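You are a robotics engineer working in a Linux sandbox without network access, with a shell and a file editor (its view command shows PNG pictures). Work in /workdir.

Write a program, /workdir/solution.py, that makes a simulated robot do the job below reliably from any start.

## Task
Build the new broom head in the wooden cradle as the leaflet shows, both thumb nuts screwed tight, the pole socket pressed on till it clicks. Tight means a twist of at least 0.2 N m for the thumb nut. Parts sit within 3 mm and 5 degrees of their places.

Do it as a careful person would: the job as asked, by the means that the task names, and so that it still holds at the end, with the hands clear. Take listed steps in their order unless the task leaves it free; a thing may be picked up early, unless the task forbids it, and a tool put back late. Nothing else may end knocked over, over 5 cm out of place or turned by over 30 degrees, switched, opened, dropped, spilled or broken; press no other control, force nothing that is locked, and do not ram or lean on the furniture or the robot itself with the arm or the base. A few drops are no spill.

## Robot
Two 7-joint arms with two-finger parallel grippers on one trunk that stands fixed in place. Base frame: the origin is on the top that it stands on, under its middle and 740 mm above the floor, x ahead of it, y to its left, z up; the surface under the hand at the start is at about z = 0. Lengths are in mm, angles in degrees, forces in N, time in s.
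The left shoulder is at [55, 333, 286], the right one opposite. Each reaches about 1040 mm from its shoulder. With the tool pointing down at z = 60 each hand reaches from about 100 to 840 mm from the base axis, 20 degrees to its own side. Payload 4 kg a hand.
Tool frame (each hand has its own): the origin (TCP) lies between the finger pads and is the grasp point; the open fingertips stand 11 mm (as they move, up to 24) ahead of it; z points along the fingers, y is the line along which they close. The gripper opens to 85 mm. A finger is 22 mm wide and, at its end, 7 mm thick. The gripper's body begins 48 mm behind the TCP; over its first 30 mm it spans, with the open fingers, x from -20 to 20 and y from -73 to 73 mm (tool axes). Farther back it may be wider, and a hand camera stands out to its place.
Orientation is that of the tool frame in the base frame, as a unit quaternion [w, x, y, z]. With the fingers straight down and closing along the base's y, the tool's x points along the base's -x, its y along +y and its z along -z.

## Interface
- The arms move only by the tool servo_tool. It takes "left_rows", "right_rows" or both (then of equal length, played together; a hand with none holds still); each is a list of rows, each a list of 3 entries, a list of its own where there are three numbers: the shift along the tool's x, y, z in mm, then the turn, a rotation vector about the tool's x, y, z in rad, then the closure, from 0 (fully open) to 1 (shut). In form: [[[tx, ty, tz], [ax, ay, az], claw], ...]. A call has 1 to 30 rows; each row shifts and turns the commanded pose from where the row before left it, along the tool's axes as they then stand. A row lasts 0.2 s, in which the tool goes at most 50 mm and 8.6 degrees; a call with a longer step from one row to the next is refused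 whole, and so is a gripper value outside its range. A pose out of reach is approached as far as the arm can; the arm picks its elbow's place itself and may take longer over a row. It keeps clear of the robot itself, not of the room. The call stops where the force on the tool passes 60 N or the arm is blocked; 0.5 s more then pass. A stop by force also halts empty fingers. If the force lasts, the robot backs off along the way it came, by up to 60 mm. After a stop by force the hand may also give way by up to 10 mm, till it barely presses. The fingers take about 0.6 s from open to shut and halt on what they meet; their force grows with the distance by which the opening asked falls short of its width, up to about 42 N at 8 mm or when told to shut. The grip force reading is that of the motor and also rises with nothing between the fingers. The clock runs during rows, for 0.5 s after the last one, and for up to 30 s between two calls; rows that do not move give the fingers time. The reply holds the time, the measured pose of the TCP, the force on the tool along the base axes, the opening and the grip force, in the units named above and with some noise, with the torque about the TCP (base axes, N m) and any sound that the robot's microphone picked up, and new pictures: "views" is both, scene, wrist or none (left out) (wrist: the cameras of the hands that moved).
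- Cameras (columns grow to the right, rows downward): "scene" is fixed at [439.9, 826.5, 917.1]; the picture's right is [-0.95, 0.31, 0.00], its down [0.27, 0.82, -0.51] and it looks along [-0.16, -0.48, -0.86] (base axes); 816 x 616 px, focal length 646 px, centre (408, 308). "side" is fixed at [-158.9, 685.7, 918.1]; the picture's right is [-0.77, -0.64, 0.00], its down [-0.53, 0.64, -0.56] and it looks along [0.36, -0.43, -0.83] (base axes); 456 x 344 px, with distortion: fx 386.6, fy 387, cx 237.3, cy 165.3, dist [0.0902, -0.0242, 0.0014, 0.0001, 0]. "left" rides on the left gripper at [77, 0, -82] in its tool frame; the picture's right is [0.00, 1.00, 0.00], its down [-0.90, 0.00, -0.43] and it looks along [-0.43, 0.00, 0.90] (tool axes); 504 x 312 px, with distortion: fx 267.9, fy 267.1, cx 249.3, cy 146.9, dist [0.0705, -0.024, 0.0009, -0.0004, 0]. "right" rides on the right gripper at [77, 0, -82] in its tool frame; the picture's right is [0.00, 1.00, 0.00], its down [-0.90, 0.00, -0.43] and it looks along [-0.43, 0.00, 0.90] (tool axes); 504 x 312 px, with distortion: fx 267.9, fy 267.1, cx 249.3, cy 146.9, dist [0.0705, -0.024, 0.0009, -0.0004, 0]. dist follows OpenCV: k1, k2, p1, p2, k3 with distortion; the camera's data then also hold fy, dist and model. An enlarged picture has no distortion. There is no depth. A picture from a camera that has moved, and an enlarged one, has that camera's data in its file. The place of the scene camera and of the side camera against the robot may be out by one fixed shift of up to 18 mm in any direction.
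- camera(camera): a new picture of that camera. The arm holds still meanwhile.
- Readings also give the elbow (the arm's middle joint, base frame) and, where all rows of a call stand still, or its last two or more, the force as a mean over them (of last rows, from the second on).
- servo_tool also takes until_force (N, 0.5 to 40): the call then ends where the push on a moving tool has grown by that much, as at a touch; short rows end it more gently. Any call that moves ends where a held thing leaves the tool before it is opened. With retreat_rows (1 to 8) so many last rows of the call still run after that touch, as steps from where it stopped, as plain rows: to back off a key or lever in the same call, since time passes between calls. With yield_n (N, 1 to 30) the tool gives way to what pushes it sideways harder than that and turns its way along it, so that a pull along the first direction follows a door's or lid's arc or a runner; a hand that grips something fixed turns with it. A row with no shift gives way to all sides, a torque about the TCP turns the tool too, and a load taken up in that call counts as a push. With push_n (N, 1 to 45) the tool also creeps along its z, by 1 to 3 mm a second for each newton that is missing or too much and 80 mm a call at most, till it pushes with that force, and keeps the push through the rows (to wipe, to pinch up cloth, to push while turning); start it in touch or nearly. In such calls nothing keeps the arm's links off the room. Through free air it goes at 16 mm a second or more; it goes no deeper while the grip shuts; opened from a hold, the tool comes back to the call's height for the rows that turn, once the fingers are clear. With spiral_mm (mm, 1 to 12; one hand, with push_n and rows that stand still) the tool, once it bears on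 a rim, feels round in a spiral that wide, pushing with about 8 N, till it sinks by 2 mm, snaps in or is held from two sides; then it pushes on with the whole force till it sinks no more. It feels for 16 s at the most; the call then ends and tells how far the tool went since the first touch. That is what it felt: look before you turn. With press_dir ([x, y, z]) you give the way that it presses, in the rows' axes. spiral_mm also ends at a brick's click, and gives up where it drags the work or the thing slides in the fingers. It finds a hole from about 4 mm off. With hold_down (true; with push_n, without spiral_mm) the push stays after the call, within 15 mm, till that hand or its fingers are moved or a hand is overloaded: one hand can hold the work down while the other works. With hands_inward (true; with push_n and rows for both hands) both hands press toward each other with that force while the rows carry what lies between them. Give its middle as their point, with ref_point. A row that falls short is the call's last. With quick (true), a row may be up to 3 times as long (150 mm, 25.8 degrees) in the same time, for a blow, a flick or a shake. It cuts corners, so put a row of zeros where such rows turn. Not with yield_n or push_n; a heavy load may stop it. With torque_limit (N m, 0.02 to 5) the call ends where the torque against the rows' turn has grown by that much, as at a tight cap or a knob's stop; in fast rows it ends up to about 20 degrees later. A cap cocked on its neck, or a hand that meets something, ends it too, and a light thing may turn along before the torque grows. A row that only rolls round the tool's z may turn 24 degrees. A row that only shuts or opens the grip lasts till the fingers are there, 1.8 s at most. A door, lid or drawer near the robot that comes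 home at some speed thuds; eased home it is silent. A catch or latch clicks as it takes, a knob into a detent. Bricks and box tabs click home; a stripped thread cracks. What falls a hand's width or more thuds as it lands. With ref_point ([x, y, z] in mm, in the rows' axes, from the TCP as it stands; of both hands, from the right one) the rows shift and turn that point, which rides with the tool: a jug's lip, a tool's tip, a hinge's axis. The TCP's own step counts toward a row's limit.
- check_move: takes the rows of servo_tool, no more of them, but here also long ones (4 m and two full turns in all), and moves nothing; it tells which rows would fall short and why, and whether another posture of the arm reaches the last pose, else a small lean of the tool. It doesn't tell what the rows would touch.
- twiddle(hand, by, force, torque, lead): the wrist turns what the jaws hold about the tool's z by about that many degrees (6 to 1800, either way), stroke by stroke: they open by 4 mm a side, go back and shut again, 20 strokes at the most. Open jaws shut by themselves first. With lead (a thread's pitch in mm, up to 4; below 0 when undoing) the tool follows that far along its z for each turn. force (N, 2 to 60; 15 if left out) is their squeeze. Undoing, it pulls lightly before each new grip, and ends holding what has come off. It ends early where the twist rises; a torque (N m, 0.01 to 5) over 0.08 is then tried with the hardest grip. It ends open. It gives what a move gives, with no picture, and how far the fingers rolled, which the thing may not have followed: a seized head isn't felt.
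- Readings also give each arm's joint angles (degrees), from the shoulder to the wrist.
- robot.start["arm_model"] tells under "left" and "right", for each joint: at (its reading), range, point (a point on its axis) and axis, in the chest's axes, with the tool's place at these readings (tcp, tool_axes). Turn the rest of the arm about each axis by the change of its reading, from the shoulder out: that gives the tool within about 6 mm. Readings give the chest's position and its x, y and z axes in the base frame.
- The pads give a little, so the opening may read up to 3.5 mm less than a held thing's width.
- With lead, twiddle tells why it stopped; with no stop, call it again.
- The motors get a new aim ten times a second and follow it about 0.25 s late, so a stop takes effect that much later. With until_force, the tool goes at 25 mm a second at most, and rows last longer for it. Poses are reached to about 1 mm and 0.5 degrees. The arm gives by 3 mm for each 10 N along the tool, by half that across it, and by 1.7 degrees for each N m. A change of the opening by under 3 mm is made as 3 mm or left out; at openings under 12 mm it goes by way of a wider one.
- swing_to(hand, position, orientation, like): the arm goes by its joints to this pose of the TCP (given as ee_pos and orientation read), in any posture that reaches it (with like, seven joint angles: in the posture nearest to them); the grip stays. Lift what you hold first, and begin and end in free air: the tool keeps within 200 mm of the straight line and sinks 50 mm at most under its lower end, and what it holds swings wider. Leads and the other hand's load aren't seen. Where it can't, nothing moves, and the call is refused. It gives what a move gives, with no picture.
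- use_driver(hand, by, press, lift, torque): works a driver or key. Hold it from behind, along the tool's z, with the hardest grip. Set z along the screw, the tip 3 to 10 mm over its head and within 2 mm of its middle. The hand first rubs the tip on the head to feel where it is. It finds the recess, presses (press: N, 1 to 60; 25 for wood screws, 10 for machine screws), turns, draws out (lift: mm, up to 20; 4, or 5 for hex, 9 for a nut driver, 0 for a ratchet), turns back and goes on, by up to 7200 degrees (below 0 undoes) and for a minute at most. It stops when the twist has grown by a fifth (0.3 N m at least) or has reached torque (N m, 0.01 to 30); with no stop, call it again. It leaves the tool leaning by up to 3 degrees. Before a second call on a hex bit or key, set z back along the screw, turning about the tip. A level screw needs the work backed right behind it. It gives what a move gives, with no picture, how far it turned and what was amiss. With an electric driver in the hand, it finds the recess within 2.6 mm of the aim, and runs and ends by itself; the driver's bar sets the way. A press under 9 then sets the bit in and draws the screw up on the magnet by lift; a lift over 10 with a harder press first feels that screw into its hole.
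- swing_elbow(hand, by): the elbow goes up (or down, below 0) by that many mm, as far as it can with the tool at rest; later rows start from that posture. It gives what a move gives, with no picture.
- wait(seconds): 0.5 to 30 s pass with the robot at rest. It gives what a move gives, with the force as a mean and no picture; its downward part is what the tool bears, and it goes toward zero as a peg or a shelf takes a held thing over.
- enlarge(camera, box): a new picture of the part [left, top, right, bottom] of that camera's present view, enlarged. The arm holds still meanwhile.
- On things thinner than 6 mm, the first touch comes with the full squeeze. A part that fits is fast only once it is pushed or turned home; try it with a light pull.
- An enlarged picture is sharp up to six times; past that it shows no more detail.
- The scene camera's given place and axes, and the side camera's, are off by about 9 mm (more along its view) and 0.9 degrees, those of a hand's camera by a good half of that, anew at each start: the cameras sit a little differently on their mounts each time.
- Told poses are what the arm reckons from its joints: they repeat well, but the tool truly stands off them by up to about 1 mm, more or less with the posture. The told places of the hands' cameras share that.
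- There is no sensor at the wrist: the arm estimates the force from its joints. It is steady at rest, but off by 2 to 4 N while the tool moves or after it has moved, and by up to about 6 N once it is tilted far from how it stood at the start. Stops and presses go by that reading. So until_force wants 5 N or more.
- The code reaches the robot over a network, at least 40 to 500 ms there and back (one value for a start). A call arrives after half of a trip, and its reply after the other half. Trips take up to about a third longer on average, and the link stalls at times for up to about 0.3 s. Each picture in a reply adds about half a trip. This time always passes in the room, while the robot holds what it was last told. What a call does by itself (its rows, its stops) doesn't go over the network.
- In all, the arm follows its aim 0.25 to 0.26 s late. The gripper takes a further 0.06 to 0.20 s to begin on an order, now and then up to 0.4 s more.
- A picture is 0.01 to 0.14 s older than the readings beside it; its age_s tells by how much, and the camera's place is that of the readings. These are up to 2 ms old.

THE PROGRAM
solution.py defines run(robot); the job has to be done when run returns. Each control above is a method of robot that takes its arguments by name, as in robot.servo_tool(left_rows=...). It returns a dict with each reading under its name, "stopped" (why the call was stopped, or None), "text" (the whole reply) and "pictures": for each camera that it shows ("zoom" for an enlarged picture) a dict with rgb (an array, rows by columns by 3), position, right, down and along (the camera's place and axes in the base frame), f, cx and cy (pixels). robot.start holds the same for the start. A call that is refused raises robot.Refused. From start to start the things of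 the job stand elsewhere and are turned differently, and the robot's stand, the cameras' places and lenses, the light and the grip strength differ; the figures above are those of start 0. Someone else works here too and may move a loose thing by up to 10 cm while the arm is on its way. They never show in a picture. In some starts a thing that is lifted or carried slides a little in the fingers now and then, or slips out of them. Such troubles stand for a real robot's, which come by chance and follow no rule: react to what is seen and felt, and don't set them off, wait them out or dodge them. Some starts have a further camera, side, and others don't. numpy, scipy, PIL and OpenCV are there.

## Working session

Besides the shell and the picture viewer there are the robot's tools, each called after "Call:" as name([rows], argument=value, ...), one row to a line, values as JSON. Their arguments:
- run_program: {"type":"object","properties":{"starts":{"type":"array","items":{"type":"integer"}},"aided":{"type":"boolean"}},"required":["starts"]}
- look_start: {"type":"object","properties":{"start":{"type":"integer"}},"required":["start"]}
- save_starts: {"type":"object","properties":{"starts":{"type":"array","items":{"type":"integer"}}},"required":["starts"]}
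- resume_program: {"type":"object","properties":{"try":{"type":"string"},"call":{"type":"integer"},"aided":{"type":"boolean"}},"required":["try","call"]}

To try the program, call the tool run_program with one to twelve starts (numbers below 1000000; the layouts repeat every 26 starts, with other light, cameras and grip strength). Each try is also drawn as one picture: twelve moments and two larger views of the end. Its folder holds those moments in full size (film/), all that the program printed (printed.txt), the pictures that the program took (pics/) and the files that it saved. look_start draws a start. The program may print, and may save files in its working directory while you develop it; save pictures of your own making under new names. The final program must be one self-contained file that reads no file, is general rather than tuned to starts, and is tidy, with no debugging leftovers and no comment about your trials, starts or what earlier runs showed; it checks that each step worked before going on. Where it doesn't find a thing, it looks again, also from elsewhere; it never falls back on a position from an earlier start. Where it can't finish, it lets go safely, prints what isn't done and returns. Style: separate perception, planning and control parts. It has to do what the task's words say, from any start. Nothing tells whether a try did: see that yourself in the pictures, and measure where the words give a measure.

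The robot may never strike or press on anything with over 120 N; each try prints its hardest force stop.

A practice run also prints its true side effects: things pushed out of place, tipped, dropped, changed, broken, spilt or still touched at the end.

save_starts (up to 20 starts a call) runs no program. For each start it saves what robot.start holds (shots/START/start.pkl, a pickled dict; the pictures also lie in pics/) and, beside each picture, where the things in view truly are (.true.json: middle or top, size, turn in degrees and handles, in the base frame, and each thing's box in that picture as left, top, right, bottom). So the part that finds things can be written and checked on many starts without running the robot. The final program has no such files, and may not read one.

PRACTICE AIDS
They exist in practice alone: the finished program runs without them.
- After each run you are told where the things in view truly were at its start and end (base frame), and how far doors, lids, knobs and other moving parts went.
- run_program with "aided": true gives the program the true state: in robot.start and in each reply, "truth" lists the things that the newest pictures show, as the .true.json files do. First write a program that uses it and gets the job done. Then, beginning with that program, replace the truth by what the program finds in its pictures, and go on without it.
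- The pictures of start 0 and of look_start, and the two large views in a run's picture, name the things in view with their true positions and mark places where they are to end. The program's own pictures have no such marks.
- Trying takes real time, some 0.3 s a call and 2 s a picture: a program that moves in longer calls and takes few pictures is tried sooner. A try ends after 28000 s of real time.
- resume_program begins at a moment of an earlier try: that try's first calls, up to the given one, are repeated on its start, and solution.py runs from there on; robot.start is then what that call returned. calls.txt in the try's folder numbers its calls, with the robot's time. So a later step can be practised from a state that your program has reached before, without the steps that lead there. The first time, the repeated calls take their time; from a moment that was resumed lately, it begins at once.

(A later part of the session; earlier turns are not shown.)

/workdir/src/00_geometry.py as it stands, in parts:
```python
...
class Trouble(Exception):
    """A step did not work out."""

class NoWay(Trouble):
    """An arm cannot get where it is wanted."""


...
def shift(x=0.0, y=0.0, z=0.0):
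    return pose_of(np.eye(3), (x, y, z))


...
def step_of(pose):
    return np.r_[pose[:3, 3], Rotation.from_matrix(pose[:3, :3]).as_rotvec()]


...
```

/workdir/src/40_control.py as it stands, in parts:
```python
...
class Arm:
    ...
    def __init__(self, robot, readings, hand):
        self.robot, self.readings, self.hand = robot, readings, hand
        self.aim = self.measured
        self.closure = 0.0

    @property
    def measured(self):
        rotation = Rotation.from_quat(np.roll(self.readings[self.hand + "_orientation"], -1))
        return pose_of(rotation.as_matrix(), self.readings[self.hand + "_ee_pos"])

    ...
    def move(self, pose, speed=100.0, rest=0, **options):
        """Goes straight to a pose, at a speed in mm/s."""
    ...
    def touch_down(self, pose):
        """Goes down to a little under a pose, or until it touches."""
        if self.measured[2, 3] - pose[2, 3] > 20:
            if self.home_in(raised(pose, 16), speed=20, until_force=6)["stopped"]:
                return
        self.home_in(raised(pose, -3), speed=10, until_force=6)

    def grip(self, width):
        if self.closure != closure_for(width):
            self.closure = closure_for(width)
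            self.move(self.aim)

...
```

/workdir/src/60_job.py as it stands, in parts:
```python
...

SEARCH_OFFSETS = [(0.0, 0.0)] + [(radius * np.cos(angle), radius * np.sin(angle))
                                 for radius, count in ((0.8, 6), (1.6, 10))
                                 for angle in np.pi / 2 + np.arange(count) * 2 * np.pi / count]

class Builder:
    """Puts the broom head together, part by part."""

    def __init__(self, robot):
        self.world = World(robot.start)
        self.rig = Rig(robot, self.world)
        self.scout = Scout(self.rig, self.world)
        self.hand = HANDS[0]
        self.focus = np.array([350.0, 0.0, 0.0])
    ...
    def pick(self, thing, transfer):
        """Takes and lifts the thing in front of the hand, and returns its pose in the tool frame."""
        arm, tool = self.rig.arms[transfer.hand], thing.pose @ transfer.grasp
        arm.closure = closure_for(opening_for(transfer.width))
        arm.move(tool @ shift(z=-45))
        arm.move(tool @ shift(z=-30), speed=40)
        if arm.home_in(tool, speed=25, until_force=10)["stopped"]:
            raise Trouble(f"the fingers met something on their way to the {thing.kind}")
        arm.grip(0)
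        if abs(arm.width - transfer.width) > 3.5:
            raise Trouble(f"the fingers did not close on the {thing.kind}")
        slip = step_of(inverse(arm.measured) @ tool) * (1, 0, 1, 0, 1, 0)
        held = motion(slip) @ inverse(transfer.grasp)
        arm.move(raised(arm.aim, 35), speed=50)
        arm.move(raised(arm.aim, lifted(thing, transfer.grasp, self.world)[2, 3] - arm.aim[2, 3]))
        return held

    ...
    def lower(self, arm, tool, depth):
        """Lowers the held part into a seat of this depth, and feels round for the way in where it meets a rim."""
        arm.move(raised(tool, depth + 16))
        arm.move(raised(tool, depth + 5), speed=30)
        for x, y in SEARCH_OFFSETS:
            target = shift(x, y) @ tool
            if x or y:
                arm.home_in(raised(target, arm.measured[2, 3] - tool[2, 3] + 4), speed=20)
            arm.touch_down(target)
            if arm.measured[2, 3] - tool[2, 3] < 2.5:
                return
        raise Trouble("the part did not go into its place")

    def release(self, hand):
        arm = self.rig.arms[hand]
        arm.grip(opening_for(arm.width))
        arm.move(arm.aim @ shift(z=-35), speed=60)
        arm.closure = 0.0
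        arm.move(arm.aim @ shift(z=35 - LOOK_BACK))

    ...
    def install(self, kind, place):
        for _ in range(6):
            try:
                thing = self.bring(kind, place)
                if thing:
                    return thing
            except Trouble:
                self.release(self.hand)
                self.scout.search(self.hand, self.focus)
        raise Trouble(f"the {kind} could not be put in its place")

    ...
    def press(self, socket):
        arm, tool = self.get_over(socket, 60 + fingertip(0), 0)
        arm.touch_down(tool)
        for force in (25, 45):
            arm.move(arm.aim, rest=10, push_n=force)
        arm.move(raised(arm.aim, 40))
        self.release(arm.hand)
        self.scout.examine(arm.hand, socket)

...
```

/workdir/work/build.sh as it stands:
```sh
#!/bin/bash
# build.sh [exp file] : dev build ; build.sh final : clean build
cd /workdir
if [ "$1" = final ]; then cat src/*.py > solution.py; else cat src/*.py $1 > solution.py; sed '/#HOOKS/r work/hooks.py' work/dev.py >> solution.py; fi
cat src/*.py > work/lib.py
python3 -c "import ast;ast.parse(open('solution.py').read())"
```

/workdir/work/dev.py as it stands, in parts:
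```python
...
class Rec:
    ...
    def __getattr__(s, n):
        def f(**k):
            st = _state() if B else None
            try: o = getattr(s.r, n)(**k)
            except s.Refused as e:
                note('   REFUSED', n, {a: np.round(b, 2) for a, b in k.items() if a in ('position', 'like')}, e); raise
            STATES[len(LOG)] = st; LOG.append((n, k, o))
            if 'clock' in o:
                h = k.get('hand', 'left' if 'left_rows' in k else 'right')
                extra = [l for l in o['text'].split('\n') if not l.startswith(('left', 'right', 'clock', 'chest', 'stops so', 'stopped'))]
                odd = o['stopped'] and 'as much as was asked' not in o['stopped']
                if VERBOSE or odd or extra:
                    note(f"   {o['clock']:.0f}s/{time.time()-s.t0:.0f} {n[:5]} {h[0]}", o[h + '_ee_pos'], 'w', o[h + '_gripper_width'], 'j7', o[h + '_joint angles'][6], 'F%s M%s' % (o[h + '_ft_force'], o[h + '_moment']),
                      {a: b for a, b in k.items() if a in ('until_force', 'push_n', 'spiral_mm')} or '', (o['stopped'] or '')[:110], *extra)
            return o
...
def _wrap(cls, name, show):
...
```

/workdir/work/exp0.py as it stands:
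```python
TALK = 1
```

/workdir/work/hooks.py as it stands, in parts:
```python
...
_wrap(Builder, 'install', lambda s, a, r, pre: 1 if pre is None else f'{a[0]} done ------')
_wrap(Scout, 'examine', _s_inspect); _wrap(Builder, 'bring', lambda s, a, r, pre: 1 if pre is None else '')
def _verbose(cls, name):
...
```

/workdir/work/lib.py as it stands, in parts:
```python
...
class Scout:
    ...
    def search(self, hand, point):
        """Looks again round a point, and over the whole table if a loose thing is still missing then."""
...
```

Call:
resume_program(try="012_start4", call=160, aided=true)

```text
start 4: the program ran to its end; ended at 346 s after 15 calls; force stops 0; side effects: head tuft0 is still touched; picture: runs/013_start4/film.png
truly, at the start (base frame, mm): slotted frame middle [238.0, -13.0, 25.0], turned -149.0 degrees; bristle block middle [194.0, 626.0, 50.0], turned -115.0 degrees; bristle block middle [245.0, 602.0, 50.0], turned -115.0 degrees; bristle block middle [152.0, 536.0, 50.0], turned -115.0 degrees; bristle block middle [203.0, 512.0, 50.0], turned -115.0 degrees; squeegee strip middle [356.0, 556.0, 50.0], turned -102.0 degrees; head cover middle [362.0, -198.0, 23.0], turned -178.0 degrees; thumb nut middle [508.0, -25.0, 8.0], turned -67.0 degrees; thumb nut middle [420.0, 181.0, 8.0], turned -28.0 degrees; pole socket middle [356.0, 156.0, 15.0], turned -116.0 degrees; bristle holder middle [199.0, 569.0, 18.0], turned -115.0 degrees; leaflet middle [563.0, 313.0, 133.0], turned -91.0 degrees; refill carton middle [610.0, -180.0, 60.0], turned -96.0 degrees; strip holder middle [355.0, 556.0, 15.0], turned -102.0 degrees
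truly, at the end (base frame, mm): slotted frame middle [249.0, 261.0, 99.0], turned -90.0 degrees; bristle block middle [232.0, 216.0, 81.0], turned 91.0 degrees; bristle block middle [266.0, 215.0, 64.0], turned 90.0 degrees; bristle block middle [152.0, 536.0, 50.0], turned -115.0 degrees; bristle block middle [203.0, 512.0, 50.0], turned -115.0 degrees; squeegee strip middle [249.0, 261.0, 64.0], turned 90.0 degrees; head cover middle [362.0, -198.0, 23.0], turned -178.0 degrees; thumb nut middle [508.0, -25.0, 8.0], turned -67.0 degrees; thumb nut middle [420.0, 181.0, 8.0], turned -28.0 degrees; pole socket middle [356.0, 156.0, 15.0], turned -116.0 degrees; leaflet middle [563.0, 313.0, 133.0], turned -91.0 degrees; bristle holder middle [199.0, 569.0, 18.0], turned -115.0 degrees; strip holder middle [356.0, 556.0, 15.0], turned -103.0 degrees
9 j7 21.9 F[0.2, -0.6, -0.5] M[0.09, 0.13, -0.17]  
[162]    316s/4 servo l [234.2, 209.7, 130.7] w 9.9 j7 21.2 F[0.3, -0.7, 0.2] M[0.0, 0.17, 0.12] {'until_force': 6} 
[163]    321s/16 servo l [233.5, 209.2, 118.6] w 9.9 j7 19.2 F[-1.3, -1.3, -2.0] M[0.27, 0.02, 0.1] {'push_n': 10, 'spiral_mm': 3} stopped in row 3 (left hand): it sank and bears again, or is held from two sides; the commanded pose is now th the left tool went since the first touch: [-0.8, -0.2, -12.0]
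[164] stopped in row 3 (left hand): it sank and bears again, or is held from two sides; the commanded pose is now the measured one [ -0.7   0.2 -12. ] [('slott', [249.0, 261.0, 99.0])]
[165]    323s/20 servo l [233.4, 208.8, 135.6] w 9.9 j7 22.2 F[-0.3, -0.4, -0.4] M[0.15, 0.07, -0.22]  
[166]    324s/22 servo l [234.6, 208.3, 135.2] w 9.9 j7 21.3 F[-1.2, -1.1, 0.3] M[0.16, 0.12, -0.1]  
[167]    326s/26 servo l [234.9, 207.2, 131.0] w 9.9 j7 21.7 F[-3.4, 0.5, 0.6] M[0.22, 0.0, 0.11] {'until_force': 6} 
[168]    331s/41 servo l [233.8, 209.2, 118.8] w 9.9 j7 17.1 F[0.0, -0.4, 1.4] M[-0.04, 0.17, 0.14] {'push_n': 10, 'spiral_mm': 3} stopped in row 3 (left hand): it sank and bears again, or is held from two sides; the commanded pose is now th the left tool went since the first touch: [-1.2, 2.0, -11.6]
[169] stopped in row 3 (left hand): it sank and bears again, or is held from two sides; the commanded pose is now the measured one [ -0.4   0.2 -11.8] [('slott', [251.0, 261.0, 99.0])]
[170]    333s/46 servo l [234.1, 209.2, 135.3] w 9.9 j7 20.2 F[-0.7, -0.7, -0.5] M[0.07, 0.19, -0.11]  
[171]    334s/49 servo l [233.8, 210.2, 136.3] w 9.9 j7 22.0 F[0.4, -3.3, -0.9] M[0.01, 0.16, -0.12]  
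[172]    335s/53 servo l [233.8, 209.9, 132.9] w 9.9 j7 21.4 F[2.2, -1.9, -0.6] M[-0.13, 0.34, 0.09] {'until_force': 6} stopped in row 3 (left hand): the force on the tool changed by as much as was asked; the commanded pose now li
[173]    344s/75 servo l [231.6, 206.8, 120.2] w 9.9 j7 15.0 F[-0.7, -2.0, 0.3] M[0.12, 0.04, 0.09] {'push_n': 10, 'spiral_mm': 3} stopped in row 3 (left hand): it sank and bears again, or is held from two sides; the commanded pose is now th the left tool went since the first touch: [-2.1, -3.0, -10.3]
[174] stopped in row 3 (left hand): it sank and bears again, or is held from two sides; the commanded pose is now the measured one [ -2.6  -2.2 -10.4] [('slott', [249.0, 261.0, 99.0])]
[175]    346s/79 servo l [231.5, 206.4, 135.7] w 9.9 j7 17.3 F[0.6, -0.9, -1.4] M[0.1, 0.29, -0.03]
```

```bash
cd /workdir && python3 - <<'EOF'
p='src/40_control.py'; s=open(p).read()
s=s.replace('''        self.closure = 0.0

    @property
    def measured''','''        self.closure = 0.0
        self.held_width = None

    @property
    def measured''')
s=s.replace('''            self.aim = self.measured
        return reply

    def swing''','''            self.aim = self.measured
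        if self.held_width and self.width < self.held_width - 4:
            self.aim, self.held_width = self.measured, None
            raise Dropped("the part slipped out of the fingers")
        return reply

    def swing''')
s=s.replace('''    def grip(self, width):
''','''    def feel_round(self):
        """Presses down and goes round in a spiral till the held part sinks in."""
        self.move(self.aim, rest=2, push_n=10, spiral_mm=3.5, press_dir=(-self.aim[2, :3]).tolist())

    def grip(self, width):
        self.held_width = None
''')
open(p,'w').write(s)
p='src/00_geometry.py'; s=open(p).read()
s=s.replace('''class NoWay(''','''class Dropped(Trouble):
    """A part has left the fingers."""


class NoWay(''')
open(p,'w').write(s)
p='src/60_job.py'; s=open(p).read()
a=s.index('SEARCH_OFFSETS ='); b=s.index('class Builder')
s=s[:a]+'\n'+s[b:]
a=s.index('        for x, y in SEARCH_OFFSETS'); b=s.index('        raise Trouble("the part did not go')
s=s[:a]+'''        for _ in range(4):
            arm.touch_down(shift(*(arm.measured - tool)[:2, 3]) @ tool if felt else tool)
            if arm.measured[2, 3] - tool[2, 3] < 2.5:
                return
            arm.feel_round()
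            felt = True
'''+s[b:]
s=s.replace("        for _ in range(4):\n            arm.touch_down","        felt = False\n        for _ in range(4):\n            arm.touch_down")
s=s.replace('''        slip = step_of(''','''        arm.held_width = arm.width
        slip = step_of(''')
s=s.replace('''            except Trouble:
                self.release(self.hand)
''','''            except Trouble as trouble:
                if isinstance(trouble, Dropped):
                    self.focus = self.rig.arms[self.hand].measured[:3, 3]
                self.release(self.hand)
''')
s=s.replace('''            arm.move(arm.aim, rest=10, push_n=force)
''','''            if "snap" in arm.move(arm.aim, rest=10, push_n=force)["text"]:
                break
''')
open(p,'w').write(s)
EOF
cat >> work/hooks.py <<'EOF'
_wrap(Arm, 'feel_round', lambda s, a, r, pre: s.measured if pre is None else f'{s.measured[:3,3]-pre[:3,3]}')
EOF
sed -i "s/odd = o\['stopped'\] and 'as much as was asked' not in o\['stopped'\]/odd = o['stopped'] and 'as much as was asked' not in o['stopped'] and 'it sank and' not in o['stopped']; extra = [e for e in extra if 'since the first' not in e]/; s/(o\['stopped'\] or '')\[:110\]/(o['stopped'] or '')[:160]/" work/dev.py
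sed -i "s/_wrap(Builder, 'install', .*//; s/pre is None else '')$/pre is None else '-----')/" work/hooks.py
echo 'SKIP_NUTS = 1' > work/exp0.py; work/build.sh work/exp0.py
```

```text
(no output)
```

Call:
run_program(starts=[0,1,2,5,6], aided=true)

```text
start 0: the program ran to its end; ended at 520 s after 305 calls; force stops 0; side effects: none; picture: runs/014_start0/film.png
truly, at the start (base frame, mm): slotted frame middle [406.0, 201.0, 25.0], turned -87.0 degrees; bristle block middle [168.0, 611.0, 50.0], turned -108.0 degrees; bristle block middle [221.0, 594.0, 50.0], turned -108.0 degrees; bristle block middle [138.0, 516.0, 50.0], turned -108.0 degrees; bristle block middle [191.0, 499.0, 50.0], turned -108.0 degrees; squeegee strip middle [419.0, 609.0, 50.0], turned -89.0 degrees; head cover middle [173.0, 79.0, 23.0], turned -32.0 degrees; thumb nut middle [522.0, -15.0, 8.0], turned 11.0 degrees; thumb nut middle [451.0, -61.0, 8.0], turned -166.0 degrees; pole socket middle [531.0, 52.0, 15.0], turned -27.0 degrees; bristle holder middle [179.0, 555.0, 18.0], turned -108.0 degrees; strip holder middle [418.0, 609.0, 15.0], turned -89.0 degrees; leaflet middle [619.0, 311.0, 133.0], turned -89.0 degrees; refill carton middle [660.0, -130.0, 60.0], turned -96.0 degrees
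truly, at the end (base frame, mm): slotted frame middle [300.0, 310.0, 99.0], turned -90.0 degrees; bristle block middle [284.0, 264.0, 64.0], turned 91.0 degrees; bristle block middle [316.0, 264.0, 64.0], turned 91.0 degrees; bristle block middle [316.0, 356.0, 64.0], turned -90.0 degrees; bristle block middle [283.0, 356.0, 64.0], turned -90.0 degrees; squeegee strip middle [300.0, 310.0, 64.0], turned -90.0 degrees; head cover middle [300.0, 311.0, 109.0], turned -89.0 degrees; thumb nut middle [299.0, 412.0, 126.0], turned 41.0 degrees; thumb nut middle [300.0, 208.0, 126.0], turned -166.0 degrees; pole socket middle [300.0, 310.0, 145.0], turned 21.0 degrees

start 1: the program ran to its end; ended at 531 s after 316 calls; force stops 0; side effects: none; picture: runs/014_start1/film.png
truly, at the start (base frame, mm): slotted frame middle [438.0, -201.0, 25.0], turned -78.0 degrees; bristle block middle [180.0, 268.0, 50.0], turned -100.0 degrees; bristle block middle [235.0, 258.0, 50.0], turned -100.0 degrees; bristle block middle [163.0, 169.0, 50.0], turned -100.0 degrees; bristle block middle [218.0, 160.0, 50.0], turned -100.0 degrees; squeegee strip middle [487.0, 134.0, 50.0], turned -91.0 degrees; head cover middle [246.0, -511.0, 23.0], turned -85.0 degrees; thumb nut middle [424.0, -487.0, 8.0], turned 66.0 degrees; thumb nut middle [184.0, -137.0, 8.0], turned -57.0 degrees; pole socket middle [500.0, -380.0, 15.0], turned 31.0 degrees; leaflet middle [624.0, -90.0, 133.0], turned -90.0 degrees; strip holder middle [486.0, 134.0, 15.0], turned -91.0 degrees
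truly, at the end (base frame, mm): slotted frame middle [299.0, -89.0, 99.0], turned -90.0 degrees; bristle block middle [282.0, -42.0, 64.0], turned -90.0 degrees; bristle block middle [316.0, -42.0, 64.0], turned -90.0 degrees; bristle block middle [315.0, -135.0, 64.0], turned -90.0 degrees; bristle block middle [282.0, -135.0, 64.0], turned -90.0 degrees; squeegee strip middle [299.0, -89.0, 64.0], turned -90.0 degrees; head cover middle [299.0, -89.0, 109.0], turned 90.0 degrees; thumb nut middle [299.0, -191.0, 126.0], turned 105.0 degrees; thumb nut middle [299.0, 13.0, 126.0], turned -26.0 degrees; pole socket middle [299.0, -89.0, 145.0], turned 20.0 degrees

start 2: the program crashed; ended at 590 s after 230 calls; force stops 0; side effects: none; picture: runs/014_start2/film.png
truly, at the start (base frame, mm): slotted frame middle [399.0, 386.0, 25.0], turned -94.0 degrees; bristle block middle [201.0, 627.0, 50.0], turned -83.0 degrees; bristle block middle [257.0, 634.0, 50.0], turned -83.0 degrees; bristle block middle [214.0, 528.0, 50.0], turned -83.0 degrees; bristle block middle [269.0, 535.0, 50.0], turned -83.0 degrees; squeegee strip middle [352.0, 682.0, 50.0], turned -85.0 degrees; head cover middle [234.0, 47.0, 23.0], turned 3.0 degrees; thumb nut middle [385.0, 228.0, 8.0], turned 76.0 degrees; thumb nut middle [183.0, 141.0, 8.0], turned 31.0 degrees; pole socket middle [398.0, 161.0, 15.0], turned 78.0 degrees; bristle holder middle [235.0, 581.0, 18.0], turned -83.0 degrees; leaflet middle [611.0, 228.0, 133.0], turned -92.0 degrees; strip holder middle [351.0, 682.0, 15.0], turned -85.0 degrees; refill carton middle [660.0, -130.0, 60.0], turned -96.0 degrees
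truly, at the end (base frame, mm): 
Traceback (most recent call last):
  File "solution.py", line 1677, in run
    try: _run(Rec(robot))
         ~~~~^^^^^^^^^^^^
  File "solution.py", line 1582, in run
    Builder(robot).build()
    ~~~~~~~~~~~~~~~~~~~~^^
  File "solution.py", line 1572, in build
    thing = self.install(kind, place)
  File "solution.py", line 1536, in install
    raise Trouble(f"the {kind} could not be put in its place")
<run_path>.Trouble: the block could not be put in its place

start 5: the program crashed; ended at 570 s after 290 calls; force stops 0; side effects: none; picture: runs/014_start5/film.png
truly, at the start (base frame, mm): slotted frame middle [422.0, -2.0, 25.0], turned -73.0 degrees; bristle block middle [201.0, 273.0, 50.0], turned -101.0 degrees; bristle block middle [256.0, 262.0, 50.0], turned -101.0 degrees; bristle block middle [183.0, 174.0, 50.0], turned -101.0 degrees; bristle block middle [238.0, 164.0, 50.0], turned -101.0 degrees; squeegee strip middle [443.0, 258.0, 50.0], turned -86.0 degrees; head cover middle [224.0, -371.0, 23.0], turned 133.0 degrees; thumb nut middle [399.0, -258.0, 8.0], turned -50.0 degrees; thumb nut middle [404.0, -205.0, 8.0], turned 65.0 degrees; pole socket middle [487.0, -494.0, 15.0], turned -176.0 degrees; leaflet middle [604.0, -90.0, 133.0], turned -92.0 degrees; strip holder middle [442.0, 258.0, 15.0], turned -86.0 degrees; bristle holder middle [219.0, 218.0, 18.0], turned -101.0 degrees; refill carton middle [660.0, -530.0, 60.0], turned -96.0 degrees
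truly, at the end (base frame, mm): slotted frame middle [301.0, -91.0, 99.0], turned -90.0 degrees; bristle block middle [154.0, -88.0, 6.0], turned 131.0 degrees; bristle block middle [317.0, -44.0, 64.0], turned -90.0 degrees; bristle block middle [285.0, -137.0, 64.0], turned -90.0 degrees; bristle block middle [318.0, -137.0, 64.0], turned -90.0 degrees; squeegee strip middle [302.0, -92.0, 64.0], turned 90.0 degrees; head cover middle [224.0, -371.0, 23.0], turned 133.0 degrees; thumb nut middle [399.0, -258.0, 8.0], turned -50.0 degrees; thumb nut middle [404.0, -205.0, 8.0], turned 65.0 degrees; pole socket middle [487.0, -494.0, 15.0], turned -176.0 degrees
Traceback (most recent call last):
  File "solution.py", line 1677, in run
    try: _run(Rec(robot))
         ~~~~^^^^^^^^^^^^
  File "solution.py", line 1582, in run
    Builder(robot).build()
    ~~~~~~~~~~~~~~~~~~~~^^
  File "solution.py", line 1572, in build
    thing = self.install(kind, place)
  File "solution.py", line 1536, in install
    raise Trouble(f"the {kind} could not be put in its place")
<run_path>.Trouble: the block could not be put in its place

start 6: the program ran to its end; ended at 517 s after 296 calls; force stops 0; side effects: none; picture: runs/014_start6/film.png
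truly, at the start (base frame, mm): slotted frame middle [452.0, -129.0, 25.0], turned -86.0 degrees; bristle block middle [222.0, 224.0, 50.0], turned -86.0 degrees; bristle block middle [278.0, 228.0, 50.0], turned -86.0 degrees; bristle block middle [229.0, 125.0, 50.0], turned -86.0 degrees; bristle block middle [285.0, 129.0, 50.0], turned -86.0 degrees; squeegee strip middle [459.0, 198.0, 50.0], turned -103.0 degrees; head cover middle [196.0, -311.0, 23.0], turned -80.0 degrees; thumb nut middle [571.0, -385.0, 8.0], turned -155.0 degrees; thumb nut middle [422.0, -501.0, 8.0], turned 42.0 degrees; pole socket middle [343.0, -318.0, 15.0], turned -63.0 degrees; refill carton middle [660.0, -530.0, 60.0], turned -96.0 degrees; leaflet middle [624.0, -90.0, 133.0], turned -90.0 degrees; strip holder middle [458.0, 198.0, 15.0], turned -103.0 degrees; bristle holder middle [253.0, 177.0, 18.0], turned -86.0 degrees
truly, at the end (base frame, mm): slotted frame middle [300.0, -89.0, 99.0], turned -90.0 degrees; bristle block middle [283.0, -43.0, 64.0], turned -90.0 degrees; bristle block middle [316.0, -43.0, 64.0], turned -90.0 degrees; bristle block middle [284.0, -135.0, 64.0], turned -89.0 degrees; bristle block middle [317.0, -134.0, 64.0], turned -90.0 degrees; squeegee strip middle [299.0, -89.0, 64.0], turned 90.0 degrees; head cover middle [300.0, -89.0, 109.0], turned -89.0 degrees; thumb nut middle [299.0, 13.0, 126.0], turned -36.0 degrees; thumb nut middle [301.0, -191.0, 126.0], turned 72.0 degrees; pole socket middle [300.0, -89.0, 145.0], turned -152.0 degrees
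```

```bash
cd /workdir
cat > work/ev.py <<'EOF'
"""events of a run: troubles, stops, jumps of things in the truth"""
import sys,re,pickle,numpy as np
for r in sys.argv[1:]:
    print('==',r)
    for l in open(f'/workdir/runs/{r}/notes.txt'):
        m=re.search(r'TRUE-EST \[(.*)\]',l)
        big=m and np.abs(np.array(m[1].split(),float)).max()>1.9
        if big or re.search('TROUBLE|heard|stopped|REFUSED|False|feel_round|missing \[.\w',l): print(l.strip()[:260])
EOF
python3 work/ev.py 014_start{0,1,6,2,5}
```

```text
== 014_start0
[101] feel_round [ -1.3  -1.4 -12. ]
[125] feel_round [ -0.4   3.5 -12.1]
[149] feel_round [ -0.6  -1.9 -11.8]
[173] feel_round [ -0.8  -1.8 -12. ]
[286] inspect socket l True sup 0.75 mid [302.7 310.9 155.9] moved [-2.3  0.3 -0.  -0.  -0.   0.2] TRUE-EST [-2.7 -0.9 -0.9]
[294]    503s/765 servo l [301.8, 309.9, 199.0] w 0.0 j7 -4.3 F[-3.5, -0.5, 22.9] M[0.34, 0.28, 0.1] {'push_n': 25}  heard: snap
[304] examine socket l True sup 0.78 mid [300.  312.1 143.3] moved [ -0.9  -2.7 -12.7  -0.    0.   -0. ] TRUE-EST [ 0.  -2.1  1.7]
== 014_start1
[122] feel_round [ -0.1  -1.2 -12.2]
[146] feel_round [ -1.8  -0.6 -12.2]
[170] feel_round [ -1.   -0.5 -11.9]
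[182] pick TROUBLE the fingers met something on their way to the cover
[182] bring TROUBLE the fingers met something on their way to the cover
[202] line_up cover sup 0.56 slid [ 0.4  0.   1.3 -0.  -1.6  0. ] base 0.00 [0. 0. 0. 0. 0. 0.] TRUE-EST [ 0.8 -0.4 -2.7]
[272] inspect socket r True sup 0.65 mid [ 280.  -442.    14.8] moved [ 0.1  1.8 -1.6  1.   0.   0. ] TRUE-EST [-2.  -1.   0.2]
[296] inspect socket l True sup 0.75 mid [302.7 -86.8 156. ] moved [-4.1 -0.7  0.  -0.   0.  -0.1] TRUE-EST [-2.7 -2.2 -1. ]
[304]    514s/786 servo l [299.7, -89.7, 199.5] w 0.0 j7 -1.3 F[-3.6, 5.4, 25.4] M[0.38, -0.05, 0.19] {'push_n': 25}  heard: snap
== 014_start6
[204] feel_round [-0.3  2.5 -5.1]
[227] feel_round [-1.9  4.4 -4.7]
[243] pick TROUBLE the fingers did not close on the socket
[243] bring TROUBLE the fingers did not close on the socket
[285]    501s/759 servo r [300.5, -87.6, 198.8] w 0.0 j7 14.2 F[-4.8, -1.7, 24.9] M[-0.37, -0.07, 0.12] {'push_n': 25}  heard: snap
== 014_start2
[55] line_up frame sup 0.74 slid [ 1.8  0.   6.2 -0.   1.2  0. ] TRUE-EST [ 0.5  0.3 -6.3]
[59] feel_round [-0.7 -1.1 -2.5]
[61] feel_round [ 0.3  1.2 -1.7]
[99] line_up block sup 0.81 slid [ 1.7 -0.   7.2  0.  -2.7 -0. ] base 0.83 [ 0.2 -0.1  0.  -0.   0.   0.3] TRUE-EST [ 0.5 -0.3 -7.3]
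[104] feel_round [ 0.5 -2.4 -0.5]
[106] feel_round [-3.2  3.9  0.2]
[108] feel_round [ 0.2 -3.8  0. ]
[110] feel_round [-0.2  4.1 -0.1]
[110] bring TROUBLE the part did not go into its place
[122] inspect block l True sup 0.45 mid [318.4 261.  173.1] moved [-3.  -1.9 -0.1 -0.   0.   0.3] TRUE-EST [  -3.4    5.  -109.1]
[126] pick TROUBLE the fingers did not close on the block
[126] bring TROUBLE the fingers did not close on the block
[151] feel_round [ 0.4  2.3 -0.1]
[153] feel_round [0.6 2.4 0. ]
[155] feel_round [ 0.7  2.2 -0.3]
[157] feel_round [0.4 2.2 0. ]
[157] bring TROUBLE the part did not go into its place
[159]    423s/680 servo l [321.0, 276.0, 236.3] w 25.6 j7 -101.0 F[-2.2, -0.1, -2.2] M[0.12, -0.31, 0.04]   heard: thud
[173] pick TROUBLE the fingers did not close on the block
[173] bring TROUBLE the fingers did not close on the block
[199] feel_round [ 1.2  1.5 -0.3]
[201] feel_round [-0.9  1.8  0.1]
[203] feel_round [-2.1  0.7 -0.3]
[205] feel_round [ 2.   1.7 -0.1]
[205] bring TROUBLE the part did not go into its place
[221] pick TROUBLE the fingers did not close on the block
[221] bring TROUBLE the fingers did not close on the block
== 014_start5
[117] feel_round [  0.6   0.5 -12.2]
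[129] inspect block r True sup 0.64 mid [257.3 267.7  49.8] moved [ 5.7 -0.2 -0.   0.   0.  -0.1] TRUE-EST [-1.3 -5.7  0.2]
[139] line_up block sup 0.72 slid [-4.9 -0.   4.9  0.  -1.  -0. ] base 0.70 [ 2.9 -1.3 -0.  -0.   0.  -0.3] TRUE-EST [-1.  -5.6 -4.2]
[143] feel_round [  0.4   3.2 -55.7]
[145] feel_round [-3.8  0.1 -0.6]
[147] feel_round [ 1.2 -2.6 -0.1]
[149] feel_round [ 2.1 -0.5 -0.3]
[149] bring TROUBLE the part did not go into its place
[161] inspect block r True sup 0.71 mid [317.1 -47.3 175.3] moved [ 2.7 -0.1  0.   0.  -0.  -0. ] TRUE-EST [   0.9    1.3 -111.3]
[165] pick TROUBLE the fingers did not close on the block
[165] bring TROUBLE the fingers did not close on the block
[191] feel_round [-2.9  1.   0.1]
[193] feel_round [-1.8  1.7 -0.2]
[195] feel_round [-1.8  2.2 -0.1]
[197] feel_round [ 1.6  1.4 -0.2]
[197] bring TROUBLE the part did not go into its place
[199]    443s/750 servo r [316.0, -37.6, 235.7] w 25.9 j7 39.5 F[0.4, -1.8, -1.8] M[0.33, -0.03, -0.02]   heard: thud
[209] inspect block r True sup 0.69 mid [317.6 -38.4 177.1] moved [ 2.5  1.2 -0.   0.  -0.   0.5] TRUE-EST [  -0.6   -5.6 -113.1]
[213] pick TROUBLE the fingers did not close on the block
[213] bring TROUBLE the fingers did not close on the block
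[222] take_stock missing ['block'] cr0.35 le0.21 ca0.22 co0.35 st0.00 bl0.00 so0.50 nu0.54 fr0.69 st0.85 bl0.89 bl0.78 bl0.10 nu0.60
[248] take_stock missing ['block'] cr0.35 le0.21 ca0.22 co0.35 st0.00 bl0.00 so0.50 nu0.54 fr0.69 st0.85 bl0.89 bl0.78 bl0.10 nu0.60
[248] bring TROUBLE no block was found that a hand can take
[256] bring TROUBLE no block was found that a hand can take
[264] take_stock missing ['block'] cr0.35 le0.21 ca0.22 co0.35 st0.00 bl0.00 so0.50 nu0.54 fr0.69 st0.85 bl0.89 bl0.78 bl0.10 nu0.56/workdir/work/ev.py:8: SyntaxWarning: invalid escape sequence '\['
  if big or re.search('TROUBLE|heard|stopped|REFUSED|False|feel_round|missing \[.\w',l): print(l.strip()[:260])
```

```bash
cd /workdir; ls; ls src work; cat work/build.sh; wc -l src/*
```

```text
pics
runs
shots
solution.py
src
start0
work
src:
00_geometry.py
10_parts.py
20_perception.py
30_planning.py
35_grasps.py
40_control.py
50_scout.py
60_job.py

work:
a.py
a.txt
all0.png
all1.png
b.py
build.sh
c.py
dev.py
df2.py
df3.py
dimfit.py
ev.py
ex_base.py
exp0.py
exp1.py
exp_close.py
exp_survey.py
fit1.pkl
fit2.pkl
hooks.py
lay.png
lay.py
leaf.png
lib.py
lw.py
m.png
m1.png
m2.png
mont.py
ms.py
pv.py
t1.py
u.py
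#!/bin/bash
# build.sh [exp file] : dev build ; build.sh final : clean build
cd /workdir
if [ "$1" = final ]; then cat src/*.py > solution.py; else cat src/*.py $1 > solution.py; sed '/#HOOKS/r work/hooks.py' work/dev.py >> solution.py; fi
cat src/*.py > work/lib.py
python3 -c "import ast;ast.parse(open('solution.py').read())"
  191 src/00_geometry.py
  129 src/10_parts.py
  354 src/20_perception.py
  249 src/30_planning.py
  162 src/35_grasps.py
  156 src/40_control.py
  162 src/50_scout.py
  179 src/60_job.py
 1582 total
```

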